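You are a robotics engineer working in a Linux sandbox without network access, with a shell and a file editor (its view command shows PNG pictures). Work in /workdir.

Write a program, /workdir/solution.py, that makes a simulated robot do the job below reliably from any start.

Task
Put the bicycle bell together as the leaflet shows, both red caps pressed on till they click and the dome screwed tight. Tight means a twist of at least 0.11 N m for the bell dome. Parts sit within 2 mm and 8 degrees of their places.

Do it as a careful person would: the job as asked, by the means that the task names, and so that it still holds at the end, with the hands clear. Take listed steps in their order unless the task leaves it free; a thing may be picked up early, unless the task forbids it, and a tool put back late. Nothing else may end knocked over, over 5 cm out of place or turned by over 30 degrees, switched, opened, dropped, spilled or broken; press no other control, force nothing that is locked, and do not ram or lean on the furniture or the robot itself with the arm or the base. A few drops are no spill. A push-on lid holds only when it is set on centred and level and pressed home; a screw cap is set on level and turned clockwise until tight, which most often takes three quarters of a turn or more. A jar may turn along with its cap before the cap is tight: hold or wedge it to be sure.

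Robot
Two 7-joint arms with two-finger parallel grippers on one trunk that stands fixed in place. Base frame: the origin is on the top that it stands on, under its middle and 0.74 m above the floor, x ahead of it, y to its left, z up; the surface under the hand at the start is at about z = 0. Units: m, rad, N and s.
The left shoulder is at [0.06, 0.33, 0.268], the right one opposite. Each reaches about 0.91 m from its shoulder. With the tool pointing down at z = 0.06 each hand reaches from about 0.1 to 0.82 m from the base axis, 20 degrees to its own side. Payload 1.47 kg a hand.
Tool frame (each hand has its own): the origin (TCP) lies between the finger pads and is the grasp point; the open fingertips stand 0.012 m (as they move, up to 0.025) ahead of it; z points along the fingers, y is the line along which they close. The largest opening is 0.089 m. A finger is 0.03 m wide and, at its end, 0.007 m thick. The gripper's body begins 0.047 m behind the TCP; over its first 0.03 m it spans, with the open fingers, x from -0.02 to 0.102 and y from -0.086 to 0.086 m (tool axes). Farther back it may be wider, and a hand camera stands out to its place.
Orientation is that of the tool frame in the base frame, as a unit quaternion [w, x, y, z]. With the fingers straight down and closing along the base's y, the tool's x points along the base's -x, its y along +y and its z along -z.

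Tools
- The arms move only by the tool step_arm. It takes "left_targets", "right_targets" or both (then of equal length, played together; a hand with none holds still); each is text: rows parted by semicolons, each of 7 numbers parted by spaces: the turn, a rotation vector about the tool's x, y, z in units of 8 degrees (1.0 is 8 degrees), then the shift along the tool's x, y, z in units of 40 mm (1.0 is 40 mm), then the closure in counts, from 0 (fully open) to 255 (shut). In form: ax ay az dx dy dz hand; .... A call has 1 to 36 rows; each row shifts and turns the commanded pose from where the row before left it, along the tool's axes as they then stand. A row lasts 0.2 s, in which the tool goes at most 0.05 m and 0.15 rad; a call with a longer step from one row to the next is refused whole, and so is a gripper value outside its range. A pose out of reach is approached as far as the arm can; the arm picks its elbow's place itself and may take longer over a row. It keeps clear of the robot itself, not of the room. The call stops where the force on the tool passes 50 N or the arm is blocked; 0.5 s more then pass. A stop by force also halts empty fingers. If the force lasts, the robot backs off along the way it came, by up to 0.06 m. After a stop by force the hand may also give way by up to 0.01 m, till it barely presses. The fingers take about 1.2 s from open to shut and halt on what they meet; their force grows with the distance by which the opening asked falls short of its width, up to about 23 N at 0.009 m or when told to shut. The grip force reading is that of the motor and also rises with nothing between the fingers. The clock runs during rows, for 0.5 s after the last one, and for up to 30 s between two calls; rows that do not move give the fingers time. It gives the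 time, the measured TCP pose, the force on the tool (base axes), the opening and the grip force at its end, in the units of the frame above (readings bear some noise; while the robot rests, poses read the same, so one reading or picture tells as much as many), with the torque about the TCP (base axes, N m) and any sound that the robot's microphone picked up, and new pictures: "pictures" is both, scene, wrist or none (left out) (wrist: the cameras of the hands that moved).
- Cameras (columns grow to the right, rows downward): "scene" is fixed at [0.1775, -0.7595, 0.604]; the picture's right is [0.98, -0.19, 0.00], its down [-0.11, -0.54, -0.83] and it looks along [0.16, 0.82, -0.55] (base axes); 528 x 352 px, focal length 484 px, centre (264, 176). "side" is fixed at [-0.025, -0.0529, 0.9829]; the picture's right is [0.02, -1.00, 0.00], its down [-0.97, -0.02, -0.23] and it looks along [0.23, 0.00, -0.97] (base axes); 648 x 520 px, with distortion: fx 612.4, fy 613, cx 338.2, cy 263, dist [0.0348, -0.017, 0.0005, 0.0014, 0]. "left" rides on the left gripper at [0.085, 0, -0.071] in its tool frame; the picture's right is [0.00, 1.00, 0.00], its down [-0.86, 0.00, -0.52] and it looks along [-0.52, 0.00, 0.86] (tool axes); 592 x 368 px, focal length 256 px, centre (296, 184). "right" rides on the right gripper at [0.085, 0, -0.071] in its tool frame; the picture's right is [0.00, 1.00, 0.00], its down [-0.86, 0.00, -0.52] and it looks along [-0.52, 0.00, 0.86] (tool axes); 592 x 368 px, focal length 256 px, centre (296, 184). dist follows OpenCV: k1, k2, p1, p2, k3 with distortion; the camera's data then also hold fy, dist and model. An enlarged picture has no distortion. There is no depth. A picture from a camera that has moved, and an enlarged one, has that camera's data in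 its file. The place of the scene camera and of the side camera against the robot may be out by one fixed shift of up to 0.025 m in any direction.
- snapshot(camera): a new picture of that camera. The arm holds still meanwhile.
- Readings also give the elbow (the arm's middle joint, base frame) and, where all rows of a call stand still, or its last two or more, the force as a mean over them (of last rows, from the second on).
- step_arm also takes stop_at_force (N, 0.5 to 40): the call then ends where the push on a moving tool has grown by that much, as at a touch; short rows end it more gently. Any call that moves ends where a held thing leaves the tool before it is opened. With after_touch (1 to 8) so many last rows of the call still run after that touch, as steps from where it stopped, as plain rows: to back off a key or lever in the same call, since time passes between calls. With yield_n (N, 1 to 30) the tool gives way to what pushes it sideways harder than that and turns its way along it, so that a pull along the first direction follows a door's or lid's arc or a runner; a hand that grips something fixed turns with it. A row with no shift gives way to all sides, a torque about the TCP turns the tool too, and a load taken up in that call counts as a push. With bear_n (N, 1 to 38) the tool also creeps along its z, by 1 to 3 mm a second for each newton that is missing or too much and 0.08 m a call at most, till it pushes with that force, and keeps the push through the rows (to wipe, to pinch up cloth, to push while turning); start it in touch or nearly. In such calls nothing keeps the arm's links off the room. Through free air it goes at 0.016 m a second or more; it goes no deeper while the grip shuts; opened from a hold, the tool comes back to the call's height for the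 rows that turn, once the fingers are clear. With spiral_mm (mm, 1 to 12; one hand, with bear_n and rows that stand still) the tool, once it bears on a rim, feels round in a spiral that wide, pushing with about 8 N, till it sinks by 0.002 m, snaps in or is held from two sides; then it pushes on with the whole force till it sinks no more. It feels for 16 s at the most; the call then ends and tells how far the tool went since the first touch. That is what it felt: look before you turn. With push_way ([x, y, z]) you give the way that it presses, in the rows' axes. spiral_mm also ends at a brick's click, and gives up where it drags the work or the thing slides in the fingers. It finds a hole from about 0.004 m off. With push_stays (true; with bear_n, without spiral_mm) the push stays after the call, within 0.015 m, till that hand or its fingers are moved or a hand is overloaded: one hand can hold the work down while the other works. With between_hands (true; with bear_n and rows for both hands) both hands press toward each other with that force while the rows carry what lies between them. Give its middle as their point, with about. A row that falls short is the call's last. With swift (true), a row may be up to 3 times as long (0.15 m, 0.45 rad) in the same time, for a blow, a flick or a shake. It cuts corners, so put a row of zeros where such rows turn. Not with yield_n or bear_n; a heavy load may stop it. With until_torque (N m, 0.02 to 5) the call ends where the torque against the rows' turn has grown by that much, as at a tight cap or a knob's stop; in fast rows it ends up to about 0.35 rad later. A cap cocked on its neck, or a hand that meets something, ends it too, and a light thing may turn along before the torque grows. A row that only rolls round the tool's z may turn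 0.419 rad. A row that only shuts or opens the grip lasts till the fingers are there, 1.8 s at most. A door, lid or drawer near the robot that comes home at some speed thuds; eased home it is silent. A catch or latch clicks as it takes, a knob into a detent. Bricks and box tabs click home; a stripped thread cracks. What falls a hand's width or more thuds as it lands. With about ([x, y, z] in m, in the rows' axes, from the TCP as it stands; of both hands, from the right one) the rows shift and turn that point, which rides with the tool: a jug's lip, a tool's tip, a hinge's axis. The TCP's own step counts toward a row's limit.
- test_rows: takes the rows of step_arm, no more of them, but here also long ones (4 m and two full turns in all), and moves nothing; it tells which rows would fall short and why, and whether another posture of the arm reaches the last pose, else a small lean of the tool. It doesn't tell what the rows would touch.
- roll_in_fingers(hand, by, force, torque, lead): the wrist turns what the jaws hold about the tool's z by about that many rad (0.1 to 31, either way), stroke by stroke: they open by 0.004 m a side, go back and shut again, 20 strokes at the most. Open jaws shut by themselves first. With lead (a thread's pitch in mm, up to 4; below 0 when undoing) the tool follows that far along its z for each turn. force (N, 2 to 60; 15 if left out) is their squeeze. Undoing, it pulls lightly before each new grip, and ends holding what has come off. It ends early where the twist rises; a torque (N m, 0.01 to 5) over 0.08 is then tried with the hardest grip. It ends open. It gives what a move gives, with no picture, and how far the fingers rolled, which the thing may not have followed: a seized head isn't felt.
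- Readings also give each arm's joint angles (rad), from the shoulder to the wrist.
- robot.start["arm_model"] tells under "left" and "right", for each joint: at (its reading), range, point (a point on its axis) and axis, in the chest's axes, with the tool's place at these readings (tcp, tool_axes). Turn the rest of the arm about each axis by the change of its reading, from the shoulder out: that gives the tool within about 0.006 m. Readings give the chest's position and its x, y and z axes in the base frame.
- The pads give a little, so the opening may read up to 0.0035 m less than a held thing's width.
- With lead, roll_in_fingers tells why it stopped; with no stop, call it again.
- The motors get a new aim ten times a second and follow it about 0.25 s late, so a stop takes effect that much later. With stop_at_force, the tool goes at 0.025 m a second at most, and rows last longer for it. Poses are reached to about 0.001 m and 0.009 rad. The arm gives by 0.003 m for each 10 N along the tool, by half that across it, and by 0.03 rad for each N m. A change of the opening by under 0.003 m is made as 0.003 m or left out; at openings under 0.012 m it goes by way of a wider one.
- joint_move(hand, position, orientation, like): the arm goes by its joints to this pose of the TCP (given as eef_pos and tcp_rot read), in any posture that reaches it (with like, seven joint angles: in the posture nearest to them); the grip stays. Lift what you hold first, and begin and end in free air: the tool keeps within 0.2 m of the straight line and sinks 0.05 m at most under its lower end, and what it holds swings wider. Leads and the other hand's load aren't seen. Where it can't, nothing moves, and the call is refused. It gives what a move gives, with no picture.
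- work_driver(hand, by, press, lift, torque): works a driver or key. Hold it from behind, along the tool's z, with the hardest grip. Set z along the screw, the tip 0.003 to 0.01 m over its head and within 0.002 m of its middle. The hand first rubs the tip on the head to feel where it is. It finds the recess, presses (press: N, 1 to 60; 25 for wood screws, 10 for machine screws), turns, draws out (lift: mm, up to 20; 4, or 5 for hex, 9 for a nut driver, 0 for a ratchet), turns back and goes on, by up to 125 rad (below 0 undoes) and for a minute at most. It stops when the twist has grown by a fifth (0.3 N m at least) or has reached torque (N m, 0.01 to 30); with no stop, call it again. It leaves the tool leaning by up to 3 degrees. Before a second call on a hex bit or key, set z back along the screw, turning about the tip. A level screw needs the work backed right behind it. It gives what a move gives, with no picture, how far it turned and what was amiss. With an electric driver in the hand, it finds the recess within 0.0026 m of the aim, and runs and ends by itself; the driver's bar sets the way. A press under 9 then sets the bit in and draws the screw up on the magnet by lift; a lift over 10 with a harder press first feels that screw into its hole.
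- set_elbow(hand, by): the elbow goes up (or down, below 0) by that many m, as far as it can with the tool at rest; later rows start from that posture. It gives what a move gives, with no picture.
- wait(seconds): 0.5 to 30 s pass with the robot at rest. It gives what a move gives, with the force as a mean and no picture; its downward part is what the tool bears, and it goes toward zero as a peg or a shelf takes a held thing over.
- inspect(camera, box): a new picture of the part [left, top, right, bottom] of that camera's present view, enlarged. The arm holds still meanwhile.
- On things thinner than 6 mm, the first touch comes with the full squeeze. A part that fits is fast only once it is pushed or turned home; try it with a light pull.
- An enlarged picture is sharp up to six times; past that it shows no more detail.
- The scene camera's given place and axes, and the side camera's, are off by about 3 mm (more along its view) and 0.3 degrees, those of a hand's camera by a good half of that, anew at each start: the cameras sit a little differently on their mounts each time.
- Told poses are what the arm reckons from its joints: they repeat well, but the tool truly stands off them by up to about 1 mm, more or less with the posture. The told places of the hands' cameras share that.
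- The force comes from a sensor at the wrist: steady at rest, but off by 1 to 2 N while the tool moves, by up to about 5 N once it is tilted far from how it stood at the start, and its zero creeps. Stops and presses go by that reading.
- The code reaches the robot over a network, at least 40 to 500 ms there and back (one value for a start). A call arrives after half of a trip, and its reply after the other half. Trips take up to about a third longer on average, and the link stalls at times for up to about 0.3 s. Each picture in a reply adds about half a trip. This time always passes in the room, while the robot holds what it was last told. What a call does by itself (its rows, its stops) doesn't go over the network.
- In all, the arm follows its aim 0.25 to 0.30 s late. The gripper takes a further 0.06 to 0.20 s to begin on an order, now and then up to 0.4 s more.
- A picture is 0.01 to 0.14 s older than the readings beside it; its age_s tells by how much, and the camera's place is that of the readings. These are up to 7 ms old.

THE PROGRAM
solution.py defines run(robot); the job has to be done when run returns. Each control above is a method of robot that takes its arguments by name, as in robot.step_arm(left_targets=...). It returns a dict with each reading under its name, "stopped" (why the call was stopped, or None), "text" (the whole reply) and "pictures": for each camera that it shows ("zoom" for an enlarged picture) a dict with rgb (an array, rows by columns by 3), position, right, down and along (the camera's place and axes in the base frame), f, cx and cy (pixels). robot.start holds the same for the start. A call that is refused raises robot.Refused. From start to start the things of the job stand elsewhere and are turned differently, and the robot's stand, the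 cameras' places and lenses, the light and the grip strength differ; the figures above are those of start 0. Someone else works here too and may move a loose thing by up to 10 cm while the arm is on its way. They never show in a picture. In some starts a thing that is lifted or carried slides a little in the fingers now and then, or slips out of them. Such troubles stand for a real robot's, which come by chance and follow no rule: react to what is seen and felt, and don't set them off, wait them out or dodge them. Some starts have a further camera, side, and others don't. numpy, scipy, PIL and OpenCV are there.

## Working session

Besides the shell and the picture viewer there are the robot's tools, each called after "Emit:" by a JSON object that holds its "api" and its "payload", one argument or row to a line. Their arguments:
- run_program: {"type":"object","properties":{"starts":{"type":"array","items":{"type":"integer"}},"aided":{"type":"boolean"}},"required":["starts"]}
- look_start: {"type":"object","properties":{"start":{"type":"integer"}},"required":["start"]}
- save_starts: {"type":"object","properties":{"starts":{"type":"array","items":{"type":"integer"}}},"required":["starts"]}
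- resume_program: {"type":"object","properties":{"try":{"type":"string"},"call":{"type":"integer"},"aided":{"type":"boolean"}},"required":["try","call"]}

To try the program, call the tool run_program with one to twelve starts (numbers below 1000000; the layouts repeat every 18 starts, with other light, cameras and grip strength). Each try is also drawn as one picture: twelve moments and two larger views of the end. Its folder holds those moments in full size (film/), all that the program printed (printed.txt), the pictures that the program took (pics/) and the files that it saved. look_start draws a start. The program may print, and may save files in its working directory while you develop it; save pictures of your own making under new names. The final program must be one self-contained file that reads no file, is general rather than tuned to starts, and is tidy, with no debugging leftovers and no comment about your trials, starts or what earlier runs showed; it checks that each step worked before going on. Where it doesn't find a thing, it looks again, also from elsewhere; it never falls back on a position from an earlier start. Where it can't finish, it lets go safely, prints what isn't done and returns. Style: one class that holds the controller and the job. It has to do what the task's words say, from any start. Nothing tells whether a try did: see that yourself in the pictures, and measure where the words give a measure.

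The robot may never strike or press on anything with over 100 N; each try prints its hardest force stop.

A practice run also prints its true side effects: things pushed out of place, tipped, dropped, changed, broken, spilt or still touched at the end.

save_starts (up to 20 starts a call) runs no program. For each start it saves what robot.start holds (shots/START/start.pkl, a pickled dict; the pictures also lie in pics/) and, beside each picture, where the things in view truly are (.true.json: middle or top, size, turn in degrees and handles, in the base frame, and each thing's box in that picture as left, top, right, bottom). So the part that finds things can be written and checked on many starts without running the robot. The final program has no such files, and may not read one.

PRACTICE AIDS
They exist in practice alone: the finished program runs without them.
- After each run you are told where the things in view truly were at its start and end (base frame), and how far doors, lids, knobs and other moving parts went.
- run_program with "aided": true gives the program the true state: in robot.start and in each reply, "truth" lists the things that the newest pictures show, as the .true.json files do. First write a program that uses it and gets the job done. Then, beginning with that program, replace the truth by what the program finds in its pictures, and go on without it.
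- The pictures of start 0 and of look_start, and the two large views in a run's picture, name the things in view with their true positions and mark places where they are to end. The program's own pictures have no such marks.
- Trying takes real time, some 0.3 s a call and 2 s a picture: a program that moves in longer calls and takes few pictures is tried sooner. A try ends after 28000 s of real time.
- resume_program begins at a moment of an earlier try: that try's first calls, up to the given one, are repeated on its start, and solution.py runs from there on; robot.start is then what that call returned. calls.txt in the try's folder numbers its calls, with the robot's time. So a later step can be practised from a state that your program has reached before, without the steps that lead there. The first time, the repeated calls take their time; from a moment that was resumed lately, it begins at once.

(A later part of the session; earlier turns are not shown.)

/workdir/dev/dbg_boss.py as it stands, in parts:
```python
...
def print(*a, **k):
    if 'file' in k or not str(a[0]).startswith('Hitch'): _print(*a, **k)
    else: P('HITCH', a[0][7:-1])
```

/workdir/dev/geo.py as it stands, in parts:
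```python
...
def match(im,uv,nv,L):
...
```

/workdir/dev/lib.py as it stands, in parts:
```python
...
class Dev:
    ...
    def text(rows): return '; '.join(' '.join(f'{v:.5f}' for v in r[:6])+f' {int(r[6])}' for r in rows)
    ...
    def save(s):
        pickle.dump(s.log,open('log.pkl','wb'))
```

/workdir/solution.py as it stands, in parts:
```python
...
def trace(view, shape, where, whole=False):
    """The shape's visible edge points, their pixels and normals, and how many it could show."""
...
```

Emit:
{"api": "run_program", "payload": {
  "starts": [1000,1001,1002,1003,1004,1005,1006,1007,1008,1009,1010,1012]
}}

```text
start 1000: the program ran to its end; ended at 977 s after 490 calls; force stops 0; side effects: none; picture: runs/059_start1000/film.png
truly, at the start (base frame, m): thumb lever middle [0.25, 0.61, 0.027], turned -78.0 degrees; white gear middle [0.189, 0.599, 0.025], turned -78.0 degrees; yellow striker rotor middle [0.142, 0.59, 0.029], turned -78.0 degrees; brass striker ring middle [0.28, 0.309, 0.024], turned -84.0 degrees; brass striker ring middle [0.286, 0.258, 0.024], turned -84.0 degrees; red peg cap middle [0.234, 0.305, 0.024], turned -84.0 degrees; red peg cap middle [0.24, 0.253, 0.024], turned -84.0 degrees; bell dome middle [0.358, 0.358, 0.021], turned -138.0 degrees; red knurled ring middle [0.293, 0.048, 0.026], turned -90.0 degrees; rusty sprocket middle [0.293, 0.128, 0.026], turned -90.0 degrees; new silver sprocket middle [0.217, 0.012, 0.026], turned -90.0 degrees; gold sprocket middle [0.217, 0.088, 0.026], turned -90.0 degrees; sprocket board middle [0.255, 0.088, 0.014], turned -90.0 degrees; cassette leaflet middle [0.504, -0.12, 0.133], turned -90.0 degrees; black sprocket middle [0.217, 0.164, 0.026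], turned -90.0 degrees; gear board middle [0.201, 0.602, 0.014], turned -78.0 degrees
truly, at the end (base frame, m): thumb lever middle [0.212, 0.436, 0.079], turned -91.0 degrees; white gear middle [0.235, 0.426, 0.077], turned -178.0 degrees; yellow striker rotor middle [0.235, 0.44, 0.084], turned -88.0 degrees; brass striker ring middle [0.234, 0.456, 0.087], turned 18.0 degrees; brass striker ring middle [0.236, 0.426, 0.087], turned 16.0 degrees; red peg cap middle [0.234, 0.456, 0.093], turned -110.0 degrees; red peg cap middle [0.236, 0.425, 0.093], turned 33.0 degrees; bell dome middle [0.235, 0.44, 0.094], turned 172.0 degrees
Hitch: the dome is no longer where it was.
The bell is put together.

start 1001: the program ran to its end; ended at 632 s after 392 calls; force stops 0; side effects: none; picture: runs/059_start1001/film.png
truly, at the start (base frame, m): thumb lever middle [0.287, 0.141, 0.027], turned -74.0 degrees; white gear middle [0.227, 0.125, 0.025], turned -74.0 degrees; yellow striker rotor middle [0.181, 0.112, 0.029], turned -74.0 degrees; brass striker ring middle [0.159, -0.148, 0.024], turned -113.0 degrees; brass striker ring middle [0.139, -0.196, 0.024], turned -113.0 degrees; red peg cap middle [0.117, -0.13, 0.024], turned -113.0 degrees; red peg cap middle [0.097, -0.178, 0.024], turned -113.0 degrees; bell dome middle [0.32, -0.125, 0.015], turned -123.0 degrees; rusty sprocket middle [0.293, -0.372, 0.026], turned -90.0 degrees; bell leaflet middle [0.546, -0.053, 0.133], turned -83.0 degrees; black sprocket middle [0.217, -0.336, 0.026], turned -90.0 degrees; red knurled ring middle [0.293, -0.452, 0.026], turned -90.0 degrees; gear board middle [0.239, 0.129, 0.014], turned -74.0 degrees; gold sprocket middle [0.217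, -0.412, 0.026], turned -90.0 degrees; sprocket board middle [0.255, -0.412, 0.014], turned -90.0 degrees; dome board middle [0.164, -0.178, 0.013], turned -113.0 degrees
truly, at the end (base frame, m): thumb lever middle [0.212, -0.064, 0.079], turned -90.0 degrees; white gear middle [0.235, -0.074, 0.077], turned -179.0 degrees; yellow striker rotor middle [0.235, -0.06, 0.084], turned -88.0 degrees; brass striker ring middle [0.234, -0.044, 0.087], turned -131.0 degrees; brass striker ring middle [0.235, -0.074, 0.087], turned -84.0 degrees; red peg cap middle [0.235, -0.044, 0.093], turned -159.0 degrees; red peg cap middle [0.235, -0.075, 0.093], turned -90.0 degrees; bell dome middle [0.235, -0.06, 0.094], turned -67.0 degrees
The bell is put together.

start 1002: the program ran to its end; ended at 618 s after 384 calls; force stops 0; side effects: none; picture: runs/059_start1002/film.png
truly, at the start (base frame, m): thumb lever middle [0.329, 0.104, 0.027], turned -89.0 degrees; white gear middle [0.267, 0.105, 0.025], turned -89.0 degrees; yellow striker rotor middle [0.219, 0.104, 0.029], turned -89.0 degrees; brass striker ring middle [0.151, -0.173, 0.024], turned -87.0 degrees; brass striker ring middle [0.154, -0.225, 0.024], turned -87.0 degrees; red peg cap middle [0.105, -0.175, 0.024], turned -87.0 degrees; red peg cap middle [0.108, -0.227, 0.024], turned -87.0 degrees; bell dome middle [0.32, -0.177, 0.015], turned -96.0 degrees; bell leaflet middle [0.542, -0.099, 0.133], turned -90.0 degrees; gear board middle [0.279, 0.105, 0.014], turned -89.0 degrees; red scrap tray middle [0.24, -0.795, 0.013], turned -90.0 degrees; cassette leaflet middle [0.504, -0.62, 0.133], turned -90.0 degrees; new silver sprocket middle [0.217, -0.488, 0.026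], turned -90.0 degrees; red knurled ring middle [0.293, -0.452, 0.026], turned -90.0 degrees; gold sprocket middle [0.217, -0.412, 0.026], turned -90.0 degrees; sprocket board middle [0.255, -0.412, 0.014], turned -90.0 degrees
truly, at the end (base frame, m): thumb lever middle [0.212, -0.064, 0.079], turned -89.0 degrees; white gear middle [0.235, -0.074, 0.077], turned -145.0 degrees; yellow striker rotor middle [0.235, -0.06, 0.084], turned -87.0 degrees; brass striker ring middle [0.234, -0.044, 0.087], turned 87.0 degrees; brass striker ring middle [0.236, -0.075, 0.087], turned -59.0 degrees; red peg cap middle [0.234, -0.044, 0.093], turned 107.0 degrees; red peg cap middle [0.236, -0.075, 0.093], turned -64.0 degrees; bell dome middle [0.235, -0.06, 0.094], turned -113.0 degrees
The bell is put together.

start 1003: the program ran to its end; ended at 684 s after 403 calls; force stops 0; side effects: none; picture: runs/059_start1003/film.png
truly, at the start (base frame, m): thumb lever middle [0.293, 0.657, 0.027], turned -71.0 degrees; white gear middle [0.234, 0.639, 0.025], turned -71.0 degrees; yellow striker rotor middle [0.188, 0.624, 0.029], turned -71.0 degrees; brass striker ring middle [0.27, 0.359, 0.024], turned -84.0 degrees; brass striker ring middle [0.276, 0.307, 0.024], turned -84.0 degrees; red peg cap middle [0.224, 0.354, 0.024], turned -84.0 degrees; red peg cap middle [0.23, 0.302, 0.024], turned -84.0 degrees; bell dome middle [0.13, 0.455, 0.015], turned -179.0 degrees; cassette leaflet middle [0.504, -0.07, 0.133], turned -90.0 degrees; red knurled ring middle [0.293, 0.098, 0.026], turned -90.0 degrees; new silver sprocket middle [0.217, 0.062, 0.026], turned -90.0 degrees; rusty sprocket middle [0.293, 0.178, 0.026], turned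 -90.0 degrees; gold sprocket middle [0.217, 0.138, 0.026], turned -90.0 degrees; sprocket board middle [0.255, 0.138, 0.014], turned -90.0 degrees; gear board middle [0.245, 0.643, 0.014], turned -71.0 degrees; black sprocket middle [0.217, 0.214, 0.026], turned -90.0 degrees
truly, at the end (base frame, m): thumb lever middle [0.212, 0.486, 0.079], turned -90.0 degrees; white gear middle [0.235, 0.476, 0.077], turned -179.0 degrees; yellow striker rotor middle [0.235, 0.49, 0.084], turned -89.0 degrees; brass striker ring middle [0.234, 0.506, 0.087], turned -16.0 degrees; brass striker ring middle [0.235, 0.475, 0.087], turned -156.0 degrees; red peg cap middle [0.235, 0.506, 0.093], turned 63.0 degrees; red peg cap middle [0.235, 0.475, 0.093], turned -110.0 degrees; bell dome middle [0.235, 0.49, 0.094], turned -50.0 degrees
The bell is put together.

start 1004: the program ran to its end; ended at 1264 s after 589 calls; force stops 0; side effects: none; picture: runs/059_start1004/film.png
truly, at the start (base frame, m): thumb lever middle [0.238, 0.603, 0.027], turned -121.0 degrees; white gear middle [0.186, 0.636, 0.025], turned -121.0 degrees; yellow striker rotor middle [0.145, 0.66, 0.029], turned -121.0 degrees; brass striker ring middle [0.267, 0.331, 0.024], turned -75.0 degrees; brass striker ring middle [0.281, 0.281, 0.024], turned -75.0 degrees; red peg cap middle [0.223, 0.319, 0.024], turned -75.0 degrees; red peg cap middle [0.236, 0.269, 0.024], turned -75.0 degrees; bell dome middle [0.144, 0.46, 0.015], turned 98.0 degrees; cassette leaflet middle [0.504, -0.12, 0.133], turned -90.0 degrees; red knurled ring middle [0.293, 0.048, 0.026], turned -90.0 degrees; rusty sprocket middle [0.293, 0.128, 0.026], turned -90.0 degrees; gear board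 middle [0.196, 0.63, 0.014], turned -121.0 degrees; sprocket board middle [0.255, 0.088, 0.014], turned -90.0 degrees; new silver sprocket middle [0.217, 0.012, 0.026], turned -90.0 degrees; gold sprocket middle [0.217, 0.088, 0.026], turned -90.0 degrees; black sprocket middle [0.217, 0.164, 0.026], turned -90.0 degrees
truly, at the end (base frame, m): thumb lever middle [0.212, 0.436, 0.079], turned -90.0 degrees; white gear middle [0.235, 0.426, 0.077], turned -165.0 degrees; yellow striker rotor middle [0.235, 0.44, 0.084], turned 90.0 degrees; brass striker ring middle [0.236, 0.455, 0.087], turned 176.0 degrees; red peg cap middle [0.235, 0.425, 0.093], turned -34.0 degrees; red peg cap middle [0.235, 0.456, 0.093], turned -72.0 degrees; bell dome middle [0.235, 0.44, 0.094], turned 58.0 degrees
Hitch: the fingers cannot get round the dome.
Hitch: the dome does not get tight.
The bell is put together.

start 1005: the program ran to its end; ended at 659 s after 392 calls; force stops 0; side effects: none; picture: runs/059_start1005/film.png
truly, at the start (base frame, m): thumb lever middle [0.284, 0.18, 0.027], turned -84.0 degrees; white gear middle [0.222, 0.177, 0.025], turned -84.0 degrees; yellow striker rotor middle [0.175, 0.172, 0.029], turned -84.0 degrees; brass striker ring middle [0.287, -0.102, 0.024], turned -91.0 degrees; brass striker ring middle [0.286, -0.154, 0.024], turned -91.0 degrees; red peg cap middle [0.241, -0.101, 0.024], turned -91.0 degrees; red peg cap middle [0.24, -0.153, 0.024], turned -91.0 degrees; bell dome middle [0.39, -0.021, 0.015], turned 170.0 degrees; dome board middle [0.302, -0.129, 0.013], turned -91.0 degrees; rusty sprocket middle [0.293, -0.272, 0.026], turned -90.0 degrees; black sprocket middle [0.217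, -0.236, 0.026], turned -90.0 degrees; bell leaflet middle [0.548, 0.017, 0.133], turned -92.0 degrees; gear board middle [0.234, 0.178, 0.014], turned -84.0 degrees; red knurled ring middle [0.293, -0.352, 0.026], turned -90.0 degrees; gold sprocket middle [0.217, -0.312, 0.026], turned -90.0 degrees; sprocket board middle [0.255, -0.312, 0.014], turned -90.0 degrees
truly, at the end (base frame, m): thumb lever middle [0.212, 0.036, 0.079], turned -89.0 degrees; white gear middle [0.235, 0.026, 0.077], turned -144.0 degrees; yellow striker rotor middle [0.235, 0.04, 0.084], turned 89.0 degrees; brass striker ring middle [0.235, 0.055, 0.087], turned -91.0 degrees; brass striker ring middle [0.235, 0.025, 0.087], turned -119.0 degrees; red peg cap middle [0.235, 0.056, 0.093], turned -115.0 degrees; red peg cap middle [0.235, 0.025, 0.093], turned -114.0 degrees; bell dome middle [0.235, 0.04, 0.094], turned -39.0 degrees
The bell is put together.

start 1006: the program ran to its end; ended at 747 s after 480 calls; force stops 0; side effects: none; picture: runs/059_start1006/film.png
truly, at the start (base frame, m): thumb lever middle [0.327, 0.109, 0.027], turned -95.0 degrees; white gear middle [0.266, 0.116, 0.025], turned -95.0 degrees; yellow striker rotor middle [0.218, 0.12, 0.029], turned -95.0 degrees; brass striker ring middle [0.176, -0.172, 0.024], turned -104.0 degrees; brass striker ring middle [0.163, -0.222, 0.024], turned -104.0 degrees; red peg cap middle [0.131, -0.16, 0.024], turned -104.0 degrees; red peg cap middle [0.119, -0.211, 0.024], turned -104.0 degrees; bell dome middle [0.329, 0.002, 0.015], turned -153.0 degrees; rusty sprocket middle [0.293, -0.372, 0.026], turned -90.0 degrees; bell leaflet middle [0.53, -0.029, 0.133], turned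 -93.0 degrees; black sprocket middle [0.217, -0.336, 0.026], turned -90.0 degrees; gear board middle [0.278, 0.115, 0.014], turned -95.0 degrees; red knurled ring middle [0.293, -0.452, 0.026], turned -90.0 degrees; gold sprocket middle [0.217, -0.412, 0.026], turned -90.0 degrees; sprocket board middle [0.255, -0.412, 0.014], turned -90.0 degrees; dome board middle [0.185, -0.201, 0.013], turned -104.0 degrees
truly, at the end (base frame, m): thumb lever middle [0.212, -0.064, 0.079], turned -89.0 degrees; white gear middle [0.235, -0.074, 0.077], turned -146.0 degrees; yellow striker rotor middle [0.235, -0.06, 0.084], turned -91.0 degrees; brass striker ring middle [0.235, -0.043, 0.087], turned -127.0 degrees; brass striker ring middle [0.234, -0.075, 0.087], turned -59.0 degrees; red peg cap middle [0.235, -0.044, 0.093], turned 93.0 degrees; red peg cap middle [0.235, -0.075, 0.093], turned -74.0 degrees; bell dome middle [0.235, -0.06, 0.094], turned 165.0 degrees
The bell is put together.

start 1007: the program ran to its end; ended at 634 s after 403 calls; force stops 0; side effects: none; picture: runs/059_start1007/film.png
truly, at the start (base frame, m): thumb lever middle [0.331, 0.186, 0.027], turned -97.0 degrees; white gear middle [0.27, 0.196, 0.025], turned -97.0 degrees; yellow striker rotor middle [0.222, 0.202, 0.029], turned -97.0 degrees; brass striker ring middle [0.271, -0.088, 0.024], turned -96.0 degrees; brass striker ring middle [0.266, -0.14, 0.024], turned -96.0 degrees; red peg cap middle [0.225, -0.083, 0.024], turned -96.0 degrees; red peg cap middle [0.22, -0.135, 0.024], turned -96.0 degrees; bell dome middle [0.103, 0.024, 0.015], turned 59.0 degrees; bell leaflet middle [0.522, -0.025, 0.133], turned -88.0 degrees; dome board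 middle [0.284, -0.116, 0.013], turned -96.0 degrees; gear board middle [0.282, 0.194, 0.014], turned -97.0 degrees; rusty sprocket middle [0.293, -0.272, 0.026], turned -90.0 degrees; black sprocket middle [0.217, -0.236, 0.026], turned -90.0 degrees; gold sprocket middle [0.217, -0.312, 0.026], turned -90.0 degrees; red knurled ring middle [0.293, -0.352, 0.026], turned -90.0 degrees; sprocket board middle [0.255, -0.312, 0.014], turned -90.0 degrees
truly, at the end (base frame, m): thumb lever middle [0.212, 0.036, 0.079], turned -93.0 degrees; white gear middle [0.235, 0.026, 0.077], turned -143.0 degrees; yellow striker rotor middle [0.235, 0.04, 0.084], turned -88.0 degrees; brass striker ring middle [0.234, 0.055, 0.087], turned -49.0 degrees; brass striker ring middle [0.236, 0.026, 0.087], turned -90.0 degrees; red peg cap middle [0.234, 0.056, 0.093], turned -44.0 degrees; red peg cap middle [0.236, 0.025, 0.093], turned -48.0 degrees; bell dome middle [0.235, 0.04, 0.094], turned 43.0 degrees
The bell is put together.

start 1008: the program ran to its end; ended at 728 s after 398 calls; force stops 0; side effects: none; picture: runs/059_start1008/film.png
truly, at the start (base frame, m): thumb lever middle [0.3, 0.122, 0.027], turned -97.0 degrees; white gear middle [0.239, 0.132, 0.025], turned -97.0 degrees; yellow striker rotor middle [0.192, 0.138, 0.029], turned -97.0 degrees; brass striker ring middle [0.2, -0.179, 0.024], turned -95.0 degrees; brass striker ring middle [0.195, -0.231, 0.024], turned -95.0 degrees; red peg cap middle [0.154, -0.175, 0.024], turned -95.0 degrees; red peg cap middle [0.149, -0.227, 0.024], turned -95.0 degrees; bell dome middle [0.102, -0.016, 0.015], turned 172.0 degrees; bell leaflet middle [0.499, -0.132, 0.133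], turned -88.0 degrees; rusty sprocket middle [0.293, -0.372, 0.026], turned -90.0 degrees; black sprocket middle [0.217, -0.336, 0.026], turned -90.0 degrees; dome board middle [0.214, -0.207, 0.013], turned -95.0 degrees; red knurled ring middle [0.293, -0.452, 0.026], turned -90.0 degrees; gold sprocket middle [0.217, -0.412, 0.026], turned -90.0 degrees; sprocket board middle [0.255, -0.412, 0.014], turned -90.0 degrees; new silver sprocket middle [0.217, -0.488, 0.026], turned -90.0 degrees
truly, at the end (base frame, m): thumb lever middle [0.212, -0.064, 0.079], turned -91.0 degrees; white gear middle [0.235, -0.074, 0.077], turned -145.0 degrees; yellow striker rotor middle [0.235, -0.06, 0.084], turned -93.0 degrees; brass striker ring middle [0.236, -0.044, 0.087], turned -1.0 degrees; brass striker ring middle [0.234, -0.074, 0.087], turned -57.0 degrees; red peg cap middle [0.236, -0.044, 0.093], turned 72.0 degrees; red peg cap middle [0.234, -0.075, 0.093], turned -50.0 degrees; bell dome middle [0.235, -0.06, 0.094], turned 57.0 degrees
The bell is put together.

start 1009: the program ran to its end; ended at 757 s after 448 calls; force stops 0; side effects: none; picture: runs/059_start1009/film.png
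truly, at the start (base frame, m): thumb lever middle [0.272, 0.14, 0.027], turned -72.0 degrees; white gear middle [0.212, 0.123, 0.025], turned -72.0 degrees; yellow striker rotor middle [0.167, 0.109, 0.029], turned -72.0 degrees; brass striker ring middle [0.219, -0.181, 0.024], turned -99.0 degrees; brass striker ring middle [0.211, -0.232, 0.024], turned -99.0 degrees; red peg cap middle [0.174, -0.174, 0.024], turned -99.0 degrees; red peg cap middle [0.165, -0.225, 0.024], turned -99.0 degrees; bell dome middle [0.13, -0.027, 0.015], turned 137.0 degrees; bell leaflet middle [0.533, 0.045, 0.133], turned -99.0 degrees; rusty sprocket middle [0.293, -0.372, 0.026], turned -90.0 degrees; black sprocket middle [0.217, -0.336, 0.026], turned -90.0 degrees; red knurled ring middle [0.293, -0.452, 0.026], turned -90.0 degrees; gold sprocket middle [0.217, -0.412, 0.026], turned -90.0 degrees; dome board middle [0.231, -0.209, 0.013], turned -99.0 degrees; sprocket board middle [0.255, -0.412, 0.014], turned -90.0 degrees; gear board middle [0.224, 0.127, 0.014], turned -72.0 degrees
truly, at the end (base frame, m): thumb lever middle [0.212, -0.064, 0.079], turned -90.0 degrees; white gear middle [0.235, -0.074, 0.077], turned -178.0 degrees; yellow striker rotor middle [0.235, -0.06, 0.084], turned 86.0 degrees; brass striker ring middle [0.236, -0.043, 0.087], turned -94.0 degrees; brass striker ring middle [0.234, -0.074, 0.087], turned -95.0 degrees; red peg cap middle [0.236, -0.044, 0.093], turned 69.0 degrees; red peg cap middle [0.273, -0.475, 0.014], turned 71.0 degrees; bell dome middle [0.13, -0.027, 0.015], turned 137.0 degrees
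Hitch: the cap does not sit on its seat.
Hitch: the cap is no longer where it was.
Hitch: the cap is no longer where it was.
Stopped: the cap is not to be seen where a hand can get at it.
Not done: cap, dome.

start 1010: the program ran to its end; ended at 831 s after 440 calls; force stops 0; side effects: none; picture: runs/059_start1010/film.png
truly, at the start (base frame, m): thumb lever middle [0.232, 0.093, 0.027], turned -98.0 degrees; white gear middle [0.172, 0.104, 0.025], turned -98.0 degrees; yellow striker rotor middle [0.124, 0.111, 0.029], turned -98.0 degrees; brass striker ring middle [0.285, -0.182, 0.024], turned -87.0 degrees; brass striker ring middle [0.288, -0.234, 0.024], turned -87.0 degrees; red peg cap middle [0.239, -0.184, 0.024], turned -87.0 degrees; red peg cap middle [0.242, -0.236, 0.024], turned -87.0 degrees; bell dome middle [0.068, -0.106, 0.015], turned 142.0 degrees; rusty sprocket middle [0.293, -0.372, 0.026], turned -90.0 degrees; dome board middle [0.302, -0.207, 0.013], turned -87.0 degrees; black sprocket middle [0.217, -0.336, 0.026], turned -90.0 degrees; bell leaflet middle [0.537, -0.085, 0.133], turned -81.0 degrees; red knurled ring middle [0.293, -0.452, 0.026], turned -90.0 degrees; gold sprocket middle [0.217, -0.412, 0.026], turned -90.0 degrees; sprocket board middle [0.255, -0.412, 0.014], turned -90.0 degrees; gear board middle [0.184, 0.102, 0.014], turned -98.0 degrees
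truly, at the end (base frame, m): thumb lever middle [0.212, -0.064, 0.079], turned -92.0 degrees; white gear middle [0.235, -0.074, 0.077], turned -145.0 degrees; yellow striker rotor middle [0.235, -0.06, 0.084], turned -91.0 degrees; brass striker ring middle [0.236, -0.045, 0.087], turned -42.0 degrees; brass striker ring middle [0.236, -0.075, 0.087], turned -17.0 degrees; red peg cap middle [0.235, -0.045, 0.093], turned -114.0 degrees; red peg cap middle [0.235, -0.076, 0.093], turned 174.0 degrees; bell dome middle [0.235, -0.06, 0.094], turned 6.0 degrees
The bell is put together.

start 1012: the program ran to its end; ended at 643 s after 406 calls; force stops 0; side effects: none; picture: runs/059_start1012/film.png
truly, at the start (base frame, m): thumb lever middle [0.237, 0.082, 0.027], turned -94.0 degrees; white gear middle [0.176, 0.089, 0.025], turned -94.0 degrees; yellow striker rotor middle [0.128, 0.092, 0.029], turned -94.0 degrees; brass striker ring middle [0.163, -0.169, 0.024], turned -92.0 degrees; brass striker ring middle [0.161, -0.221, 0.024], turned -92.0 degrees; red peg cap middle [0.117, -0.168, 0.024], turned -92.0 degrees; red peg cap middle [0.115, -0.22, 0.024], turned -92.0 degrees; bell dome middle [0.254, -0.249, 0.022], turned -96.0 degrees; cassette leaflet middle [0.504, -0.62, 0.133], turned -90.0 degrees; rusty sprocket middle [0.293, -0.372, 0.026], turned -90.0 degrees; bell leaflet middle [0.506, 0.015, 0.133], turned -92.0 degrees; sprocket board middle [0.255, -0.412, 0.014], turned -90.0 degrees; gold sprocket middle [0.217, -0.412, 0.026], turned -90.0 degrees; black sprocket middle [0.217, -0.336, 0.026], turned -90.0 degrees; gear board middle [0.188, 0.088, 0.014], turned -94.0 degrees
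truly, at the end (base frame, m): thumb lever middle [0.212, -0.064, 0.079], turned -90.0 degrees; white gear middle [0.235, -0.074, 0.077], turned -161.0 degrees; yellow striker rotor middle [0.235, -0.06, 0.084], turned -91.0 degrees; brass striker ring middle [0.236, -0.044, 0.087], turned 167.0 degrees; brass striker ring middle [0.235, -0.075, 0.087], turned -72.0 degrees; red peg cap middle [0.236, -0.044, 0.093], turned 103.0 degrees; red peg cap middle [0.235, -0.075, 0.093], turned -67.0 degrees; bell dome middle [0.235, -0.06, 0.094], turned -13.0 degrees
The bell is put together.
```

```bash
cd /workdir && awk '{print $1":"$2":"substr($4,1,4)}' runs/059_start1009/calls.txt | sed -n '215,330p' | tr '\n' ' '; echo; ls runs/059_start1009/pics | grep png | tr '\n' ' ' | sed 's/.png//g' | cut -c500-1300; echo; echo; awk '{print $1":"$2":"substr($4,1,4)}' runs/059_start1004/calls.txt | sed -n '335,470p' | tr '\n' ' '
```

```text
215:321.8:test 216:322.7:step 217:322.8:insp 218:329.3:step 219:329.5:insp 220:329.7:insp 221:331.5:step 222:334.1:step 223:334.3:insp 224:335.4:step 225:336.7:step 226:338.4:step 227:338.5:insp 228:339.9:step 229:341.1:join 230:341.3:test 231:342.6:step 232:342.7:insp 233:348.4:step 234:348.5:insp 235:350.5:step 236:352.1:step 237:353.8:step 238:355.5:step 239:357.1:step 240:358.8:step 241:361.3:step 242:364.5:step 243:365.6:step 244:367.6:join 245:367.7:test 246:370.1:step 247:370.3:insp 248:375.6:step 249:375.8:insp 250:377.1:step 251:379.2:step 252:380.4:step 253:382.1:step 254:384.2:step 255:384.3:insp 256:386.6:step 257:387.9:step 258:389.6:join 259:389.7:test 260:390.6:step 261:390.8:insp 262:396.3:step 263:396.4:insp 264:396.6:insp 265:398.5:step 266:401.1:step 267:401.2:insp 268:402.4:step 269:404.1:step 270:405.8:step 271:405.9:insp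 272:407.3:step 273:407.4:insp 274:408.8:step 275:408.9:insp 276:410.2:step 277:412.4:join 278:413.7:step 279:415.8:join 280:415.9:snap 281:416.5:insp 282:421.4:join 283:421.5:insp 284:424.5:join 285:424.6:insp 286:425.9:insp 287:431.0:join 288:431.1:insp 289:434.4:join 290:434.6:insp 291:435.8:insp 292:439.1:insp 293:445.4:join 294:445.5:insp 295:447.6:step 296:450.9:join 297:451.0:snap 298:451.7:insp 299:457.7:join 300:457.8:insp 301:461.2:join 302:461.3:insp 303:462.2:insp 304:466.9:join 305:467.0:insp 306:468.1:insp 307:474.0:join 308:474.1:insp 309:477.7:join 310:477.8:insp 311:478.8:insp 312:483.5:join 313:483.6:insp 314:485.1:step 315:487.6:join 316:487.8:snap 317:488.9:step 318:493.1:join 319:493.2:snap 320:493.5:insp 321:497.9:join 322:498.0:insp 323:499.9:join 324:500.1:insp 325:500.5:insp 326:503.7:insp 327:507.8:step 328:510.7:join 329:510.9:snap 330:511.2:insp 
72_zoom 178_zoom 185_zoom 187_zoom 188_zoom 192_zoom 196_zoom 204_zoom 207_zoom 213_zoom 220_zoom 222_zoom 223_zoom 226_zoom 231_zoom 236_zoom 239_zoom 245_zoom 252_zoom 254_zoom 255_zoom 258_zoom 262_zoom 268_zoom 270_zoom 284_zoom 286_zoom 293_zoom 299_zoom 301_zoom 302_zoom 306_zoom 310_zoom 312_zoom 314_zoom 319_left 320_zoom 322_zoom 325_zoom 326_zoom 328_zoom 330_zoom 331_zoom 332_zoom 334_zoom 338_left 339_zoom 341_zoom 343_zoom 344_zoom 346_zoom 347_zoom 350_zoom 352_zoom 353_zoom 355_zoom 358_left 361_left 362_zoom 364_zoom 367_zoom 368_zoom 369_zoom 372_left 373_zoom 375_zoom 379_left 380_zoom 382_zoom 392_zoom 394_zoom 395_zoom 397_zoom 399_zoom 409_left 410_zoom 412_zoom 414_zoom 415_zoom 417_zoom 423_zoom 425_zoom 434_left 435_zoom 437_zoom 438_zoom 440_zoom 441_zoom 443_zoom 4


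335:620.2:join 336:622.5:join 337:624.6:join 338:627.5:join 339:627.9:test 340:631.4:step 341:631.7:insp 342:637.7:step 343:638.1:insp 344:639.5:step 345:642.6:step 346:644.3:step 347:646.2:step 348:648.5:step 349:648.9:insp 350:651.6:step 351:653.5:step 352:655.5:join 353:655.9:test 354:657.0:step 355:657.4:insp 356:663.0:step 357:663.3:insp 358:663.9:insp 359:665.9:step 360:672.7:step 361:673.1:insp 362:675.9:step 363:677.2:step 364:680.1:step 365:682.2:step 366:683.3:step 367:684.8:step 368:686.3:step 369:687.9:step 370:689.4:step 371:690.9:step 372:692.4:step 373:693.8:step 374:695.7:step 375:699.0:step 376:701.1:step 377:704.4:step 378:706.7:step 379:710.0:step 380:712.3:step 381:715.6:step 382:716.9:step 383:720.2:step 384:722.6:step 385:724.0:step 386:725.9:step 387:728.2:step 388:730.3:step 389:731.6:step 390:734.1:join 391:734.4:snap 392:735.6:insp 393:742.9:insp 394:750.2:insp 395:759.1:join 396:759.5:insp 397:779.4:join 398:779.8:test 399:781.9:step 400:782.2:insp 401:788.0:step 402:788.3:insp 403:789.8:step 404:793.9:step 405:796.1:step 406:798.0:step 407:800.3:step 408:800.7:insp 409:803.2:step 410:835.9:join 411:836.2:test 412:842.6:step 413:846.7:step 414:848.4:step 415:850.5:step 416:851.9:step 417:854.1:step 418:855.5:step 419:858.1:join 420:858.4:snap 421:859.5:insp 422:867.8:join 423:868.1:insp 424:871.6:join 425:873.8:join 426:875.9:join 427:878.0:join 428:881.1:join 429:881.4:test 430:883.1:step 431:883.4:insp 432:889.4:step 433:889.8:insp 434:891.9:step 435:894.5:step 436:896.0:step 437:899.0:step 438:900.4:step 439:901.9:step 440:903.8:step 441:905.1:step 442:906.5:join 443:906.9:test 444:908.0:step 445:908.3:insp 446:914.3:step 447:914.7:insp 448:916.6:step 449:919.2:join 450:921.4:join 451:924.3:join 452:926.4:join 453:927.5:join 454:929.7:join 455:931.8:join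 456:933.9:join 457:937.3:join 458:937.6:test 459:938.9:step 460:939.3:insp 461:946.1:step 462:946.5:insp 463:948.5:step 464:951.0:step 465:952.6:step 466:954.5:step 467:955.8:step 468:957.3:step 469:959.2:step 470:960.4:step 
```

```bash
cd /workdir && cat > /tmp/mon.py <<'E'
import sys
from PIL import Image, ImageDraw
d=f'runs/{sys.argv[1]}/pics/'; names=sys.argv[2:]
W,H=444,276
im=Image.new('RGB',(W*3,H*((len(names)+2)//3)))
for i,n in enumerate(names):
    n=n if '_' in n else n+'_zoom'
    a=Image.open(d+n+'.png').convert('RGB').resize((W,H)); ImageDraw.Draw(a).text((4,4),n,fill=(255,255,0)); im.paste(a,((i%3)*W,(i//3)*H))
im.save('/tmp/m.png')
E
python /tmp/mon.py 059_start1009 258 262 293 301 302 306 310 312 319_left
```

```text
(no output)
```

View /tmp/m.png

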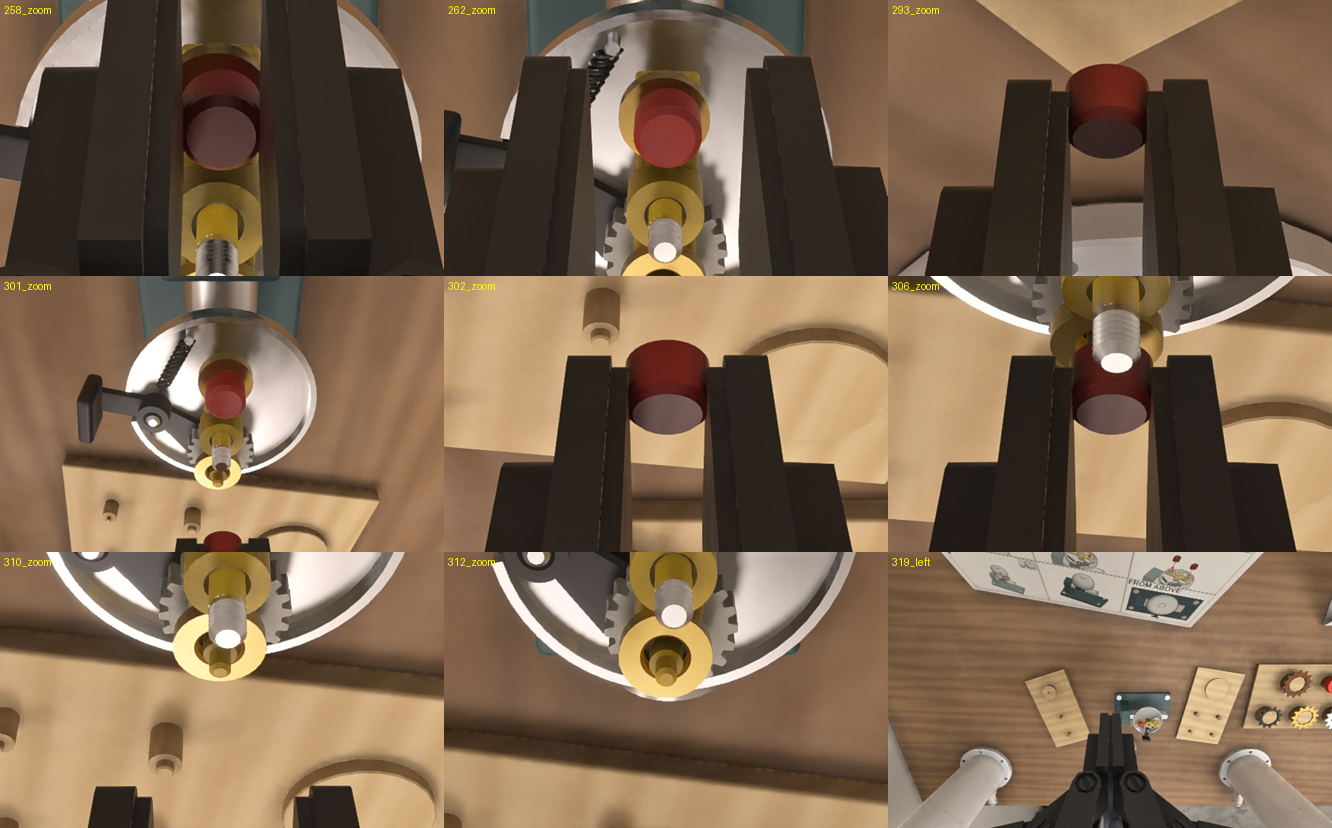

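```bash
cd /workdir && cat runs/059_start1009/pics/306_zoom.json | tr -d ' \n' | cut -c1-400; cat > /tmp/probe.py <<'E'
import numpy as np
from scipy.spatial.transform import Rotation
def run(robot):
    s = robot.start
    h = min(('left', 'right'), key=lambda k: s[k + '_eef_pos'][2])
    def say(tag, s):
        extra = ' '.join(l for l in s['text'].split('\n') if 'heard' in l or 'left the' in l)
        print(tag, h, np.round(np.array(s[h+'_eef_pos'])*1000,1), 'F', s[h+'_force'], 'w', s[h+'_grip_width'], s['stopped'], extra[:200])
        r = robot.snapshot(camera=h)
        for t in r.get('truth', []):
            if any(k in t['name'] for k in ('peg cap', 'striker')): print('    ', {k: v for k, v in t.items() if k not in ('box', 'size', 'boxes')}.values())
    say('start', s)
    w, x, y, z = s[h + '_tcp_rot']; R = Rotation.from_quat([x, y, z, w]).as_matrix()
    up = R.T @ np.array([0, 0, 1.0]) / 40
    row = lambda k, c: '0 0 0 %.5f %.5f %.5f %d' % (*(up * k), c)
    say('lift', robot.step_arm(**{h + '_targets': row(1, 255) + '; ' + row(0, 255)}))
    say('open', robot.step_arm(**{h + '_targets': row(0, 203)}))
    for i in range(3):
        say('up', robot.step_arm(**{h + '_targets': row(6.5, 203)}))
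E
cp /tmp/probe.py solution.py
```

```text
{"position":[0.2338,0.022,0.167],"right":[1.0,0.0002,0.0025],"down":[-0.0016,-0.6973,0.7167],"along":[0.0019,-0.7167,-0.6973],"f":1366.9,"cx":293.3,"cy":-26.7,"age_s":0.023}
```

Emit:
{"api": "resume_program", "payload": {
  "try": "059_start1009",
  "call": 266,
  "aided": true
}}

```text
start 1009: the program ran to its end; ended at 408 s after 11 calls; force stops 0; side effects: none; picture: runs/060_start1009/film.png
truly, at the start (base frame, m): thumb lever middle [0.272, 0.14, 0.027], turned -72.0 degrees; white gear middle [0.212, 0.123, 0.025], turned -72.0 degrees; yellow striker rotor middle [0.167, 0.109, 0.029], turned -72.0 degrees; brass striker ring middle [0.219, -0.181, 0.024], turned -99.0 degrees; brass striker ring middle [0.211, -0.232, 0.024], turned -99.0 degrees; red peg cap middle [0.174, -0.174, 0.024], turned -99.0 degrees; red peg cap middle [0.165, -0.225, 0.024], turned -99.0 degrees; bell dome middle [0.13, -0.027, 0.015], turned 137.0 degrees; bell leaflet middle [0.533, 0.045, 0.133], turned -99.0 degrees; rusty sprocket middle [0.293, -0.372, 0.026], turned -90.0 degrees; black sprocket middle [0.217, -0.336, 0.026], turned -90.0 degrees; red knurled ring middle [0.293, -0.452, 0.026], turned -90.0 degrees; gold sprocket middle [0.217, -0.412, 0.026], turned -90.0 degrees; dome board middle [0.231, -0.209, 0.013], turned -99.0 degrees; sprocket board middle [0.255, -0.412, 0.014], turned -90.0 degrees; gear board middle [0.224, 0.127, 0.014], turned -72.0 degrees
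truly, at the end (base frame, m): thumb lever middle [0.212, -0.064, 0.079], turned -90.0 degrees; white gear middle [0.235, -0.074, 0.077], turned -178.0 degrees; yellow striker rotor middle [0.235, -0.06, 0.084], turned 87.0 degrees; brass striker ring middle [0.236, -0.043, 0.087], turned -94.0 degrees; brass striker ring middle [0.234, -0.074, 0.087], turned -95.0 degrees; red peg cap middle [0.236, -0.044, 0.093], turned 69.0 degrees; red peg cap middle [0.234, -0.071, 0.094], turned -42.0 degrees; bell dome middle [0.13, -0.027, 0.015], turned 137.0 degrees; dome board middle [0.231, -0.209, 0.013], turned -99.0 degrees; gear board middle [0.224, 0.127, 0.014], turned -72.0 degrees; black sprocket middle [0.217, -0.336, 0.026], turned -90.0 degrees; rusty sprocket middle [0.293, -0.372, 0.026], turned -90.0 degrees; bell leaflet middle [0.533, 0.045, 0.133], turned -99.0 degrees; gold sprocket middle [0.217, -0.412, 0.026], turned -90.0 degrees; sprocket board middle [0.255, -0.412, 0.014], turned -90.0 degrees; red knurled ring middle [0.293, -0.452, 0.026], turned -90.0 degrees
20.2] F [-0.3, 0.4, 3.8] w 0.0099 None 
     dict_values(['yellow striker rotor', [0.235, -0.06, 0.084], 87.0, 4, [0.073, 0.095]])
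     dict_values(['brass striker ring', [0.236, -0.044, 0.088], -94.0, 4, [0.086, 0.09]])
     dict_values(['brass striker ring', [0.234, -0.075, 0.086], -95.0, 4, [0.084, 0.088]])
     dict_values(['red peg cap', [0.236, -0.045, 0.094], 69.0, 4, [0.09, 0.098]])
     dict_values(['red peg cap', [0.235, -0.074, 0.095], -51.0, 0, [0.092, 0.099]])
open right [234.8 -78.3 120.4] F [-0.4, 0.5, -0.4] w 0.0182 None 
     dict_values(['yellow striker rotor', [0.235, -0.06, 0.084], 87.0, 0, [0.075, 0.093]])
     dict_values(['brass striker ring', [0.236, -0.043, 0.087], -94.0, 0, [0.085, 0.088]])
     dict_values(['brass striker ring', [0.234, -0.074, 0.087], -95.0, 0, [0.085, 0.088]])
     dict_values(['red peg cap', [0.236, -0.044, 0.093], 69.0, 0, [0.089, 0.096]])
     dict_values(['red peg cap', [0.234, -0.071, 0.094], -42.0, 61, [0.086, 0.101]])
up right [234.6 -78.9 124.9] F [-0.4, 0.4, -0.6] w 0.0182 None 
     dict_values(['yellow striker rotor', [0.235, -0.06, 0.084], 87.0, 0, [0.075, 0.093]])
     dict_values(['brass striker ring', [0.236, -0.043, 0.087], -94.0, 0, [0.085, 0.088]])
     dict_values(['brass striker ring', [0.234, -0.074, 0.087], -95.0, 0, [0.085, 0.088]])
     dict_values(['red peg cap', [0.236, -0.044, 0.093], 69.0, 0, [0.089, 0.096]])
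     dict_values(['red peg cap', [0.234, -0.071, 0.094], -42.0, 61, [0.086, 0.101]])
up right [234.3 -79.6 131.5] F [-0.5, 0.4, -0.6] w 0.0182 None 
     dict_values(['yellow striker rotor', [0.235, -0.06, 0.084], 87.0, 0, [0.075, 0.093]])
     dict_values(['brass striker ring', [0.236, -0.043, 0.087], -94.0, 0, [0.085, 0.088]])
     dict_values(['brass striker ring', [0.234, -0.074, 0.087], -95.0, 0, [0.085, 0.088]])
     dict_values(['red peg cap', [0.236, -0.044, 0.093], 69.0, 0, [0.089, 0.096]])
     dict_values(['red peg cap', [0.234, -0.071, 0.094], -42.0, 61, [0.086, 0.101]])
up right [234.3 -78.7 138.1] F [-0.4, 0.4, -0.7] w 0.0182 None 
     dict_values(['yellow striker rotor', [0.235, -0.06, 0.084], 87.0, 0, [0.075, 0.093]])
     dict_values(['brass striker ring', [0.236, -0.043, 0.087], -94.0, 0, [0.085, 0.088]])
     dict_values(['brass striker ring', [0.234, -0.074, 0.087], -95.0, 0, [0.085, 0.088]])
     dict_values(['red peg cap', [0.236, -0.044, 0.093], 69.0, 0, [0.089, 0.096]])
     dict_values(['red peg cap', [0.234, -0.071, 0.094], -42.0, 61, [0.086, 0.101]])
```

```bash
cd /workdir && cp dev/clean_v7.py solution.py && head -12 runs/060_start1009/printed.txt | cut -c1-120; cat > /tmp/c.py <<'E'
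import glob,re,collections,numpy as np
V=lambda s:np.array([float(x) for x in s.split()])
rows=[]
for f in sorted(glob.glob('runs/0[2-5]*_start*/trace.txt')):
    if int(f.split('/')[1][:3])<24: continue
    for t in open(f).read().split('== place cap')[1:]:
        t=re.split(r'SEATED cap|HITCH',t,1); res=t[1][:5] if len(t)>1 else '?'; L=t[0].split('\n')
        hv=V(L[0][2:-1]); lean=abs(hv[5])>5
        off=None; mv=None; seen=False; ins=[]
        for l in L[1:]:
            m=re.match(r'\d+ move . \[(.*?)\] \S+ err \[(.*?)\] F \[(.*?)\]',l)
            if m: mv=(V(m[1]),V(m[2]),V(m[3]),'touch' in l); new=True
            if 'cross_sight stand' in l: seen=True
            m=re.match(r'   fit cap \S+ at \[(.*?)\] yaw \S+ tilt (\S+) q (\S+)',l)
            if m and mv is not None and seen and new:
                new=False; ins.append((round(-0.5-mv[1][2],1),round(-mv[2][2],1),mv[3]))
        for i,x in enumerate(ins): rows.append((f.split('/')[1],lean,i==len(ins)-1,*x,res))
print(len(rows))
for last in (True,False):
    R=[r for r in rows if r[2]==last]; print('accepted' if last else 'rejected',len(R),'lean',sum(r[1] for r in R))
    print(' h',sorted(collections.Counter(round(r[3]*2)/2 for r in R).items()))
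    print(' F',sorted(collections.Counter('touch' if r[5] else str(round(r[4])) for r in R).items()))
for r in rows:
    if r[2] and (r[3]>1 or r[4]>4 or r[5] or '1.0' not in r[6]): print([x if isinstance(x,str) else float(x) for x in r])
E
python /tmp/c.py 2>/dev/null | cut -c1-300 | head -40
```

```text
start right [234.8 -78.3 120.2] F [-0.4, 0.3, 3.8] w 0.0099 None 
     dict_values(['yellow striker rotor', [0.235, -0.06, 0.084], 87.0, 4, [0.074, 0.095]])
     dict_values(['brass striker ring', [0.236, -0.044, 0.088], -94.0, 4, [0.086, 0.09]])
     dict_values(['brass striker ring', [0.234, -0.075, 0.086], -95.0, 4, [0.084, 0.088]])
     dict_values(['red peg cap', [0.236, -0.045, 0.094], 69.0, 4, [0.09, 0.098]])
     dict_values(['red peg cap', [0.235, -0.074, 0.095], -51.0, 0, [0.092, 0.099]])
lift right [234.9 -78.3 120.2] F [-0.3, 0.4, 3.8] w 0.0099 None 
     dict_values(['yellow striker rotor', [0.235, -0.06, 0.084], 87.0, 4, [0.073, 0.095]])
     dict_values(['brass striker ring', [0.236, -0.044, 0.088], -94.0, 4, [0.086, 0.09]])
     dict_values(['brass striker ring', [0.234, -0.075, 0.086], -95.0, 4, [0.084, 0.088]])
     dict_values(['red peg cap', [0.236, -0.045, 0.094], 69.0, 4, [0.09, 0.098]])
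     dict_values(['red peg cap', [0.235, -0.074, 0.095], -51.0, 0, [0.092, 0.099]])
113
accepted 113 lean 39
 h [(0.0, 41), (0.5, 63), (1.0, 8), (2.5, 1)]
 F [('0', 5), ('1', 7), ('2', 64), ('3', 26), ('4', 6), ('5', 3), ('6', 1), ('touch', 1)]
rejected 0 lean 0
 h []
 F []
['024_start3', 0.0, 1.0, 0.8, 5.1, 0.0, ' [ 0.']
['025_start0', 1.0, 1.0, 0.0, 1.6, 0.0, ' [-0.']
['025_start1', 1.0, 1.0, 0.0, 2.1, 0.0, ' [-0.']
['025_start1', 0.0, 1.0, 0.6, 2.6, 0.0, ' [-0.']
['025_start14', 0.0, 1.0, 0.4, 2.7, 0.0, ' [0.3']
['025_start14', 0.0, 1.0, 0.7, 4.1, 0.0, ' the ']
['025_start14', 0.0, 1.0, 0.5, 2.2, 0.0, ' the ']
['025_start14', 0.0, 1.0, 0.4, 2.0, 0.0, ' the ']
['025_start17', 0.0, 1.0, 0.8, 2.6, 0.0, ' [-0.']
['025_start17', 0.0, 1.0, 0.2, 2.2, 0.0, ' [-0.']
['025_start4', 1.0, 1.0, 0.2, 2.9, 0.0, ' [-0.']
['026_start0', 1.0, 1.0, 0.6, 2.3, 0.0, ' [-0.']
['026_start0', 1.0, 1.0, 0.0, 2.2, 0.0, ' [-0.']
['026_start10', 0.0, 1.0, 0.3, 1.2, 0.0, ' [ 0.']
['026_start10', 0.0, 1.0, 0.4, 0.5, 0.0, ' [-1.']
['026_start12', 1.0, 1.0, 0.9, 4.5, 0.0, ' [ 1.']
['026_start12', 1.0, 1.0, 0.7, 4.0, 0.0, ' [-1.']
['026_start13', 0.0, 1.0, 0.4, 3.4, 0.0, ' [-0.']
['026_start13', 0.0, 1.0, 0.8, 3.0, 0.0, ' [-0.']
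['026_start14', 0.0, 1.0, 0.3, 2.4, 0.0, ' [-0.']
['026_start14', 0.0, 1.0, 0.5, 2.3, 0.0, ' [ 0.']
['026_start3', 0.0, 1.0, 0.7, 4.7, 0.0, ' [ 0.']
['026_start3', 1.0, 1.0, 0.1, 2.7, 0.0, ' [-1.']
['026_start4', 1.0, 1.0, 0.1, 3.2, 0.0, ' [-0.']
['026_start4', 1.0, 1.0, 0.0, 1.7, 0.0, ' [ 0.']
['026_start9', 0.0, 1.0, 0.0, 0.2, 0.0, ' [-0.']
['026_start9', 0.0, 1.0, 1.1, 2.6, 0.0, ' [-0.']
['027_start204', 0.0, 1.0, 0.2, 2.9, 0.0, ' [-0.']
['027_start204', 0.0, 1.0, 0.0, 2.4, 0.0, ' [ 0.']
['027_start209', 1.0, 1.0, 0.5, 2.0, 0.0, ' [-0.']
['027_start209', 0.0, 1.0, 0.5, 3.1, 0.0, ' [ 0.']
['027_start213', 0.0, 1.0, 0.5, 2.7, 0.0, ' [-0.']
['027_start213', 0.0, 1.0, 0.3, 1.5, 0.0, ' [ 0.']
```

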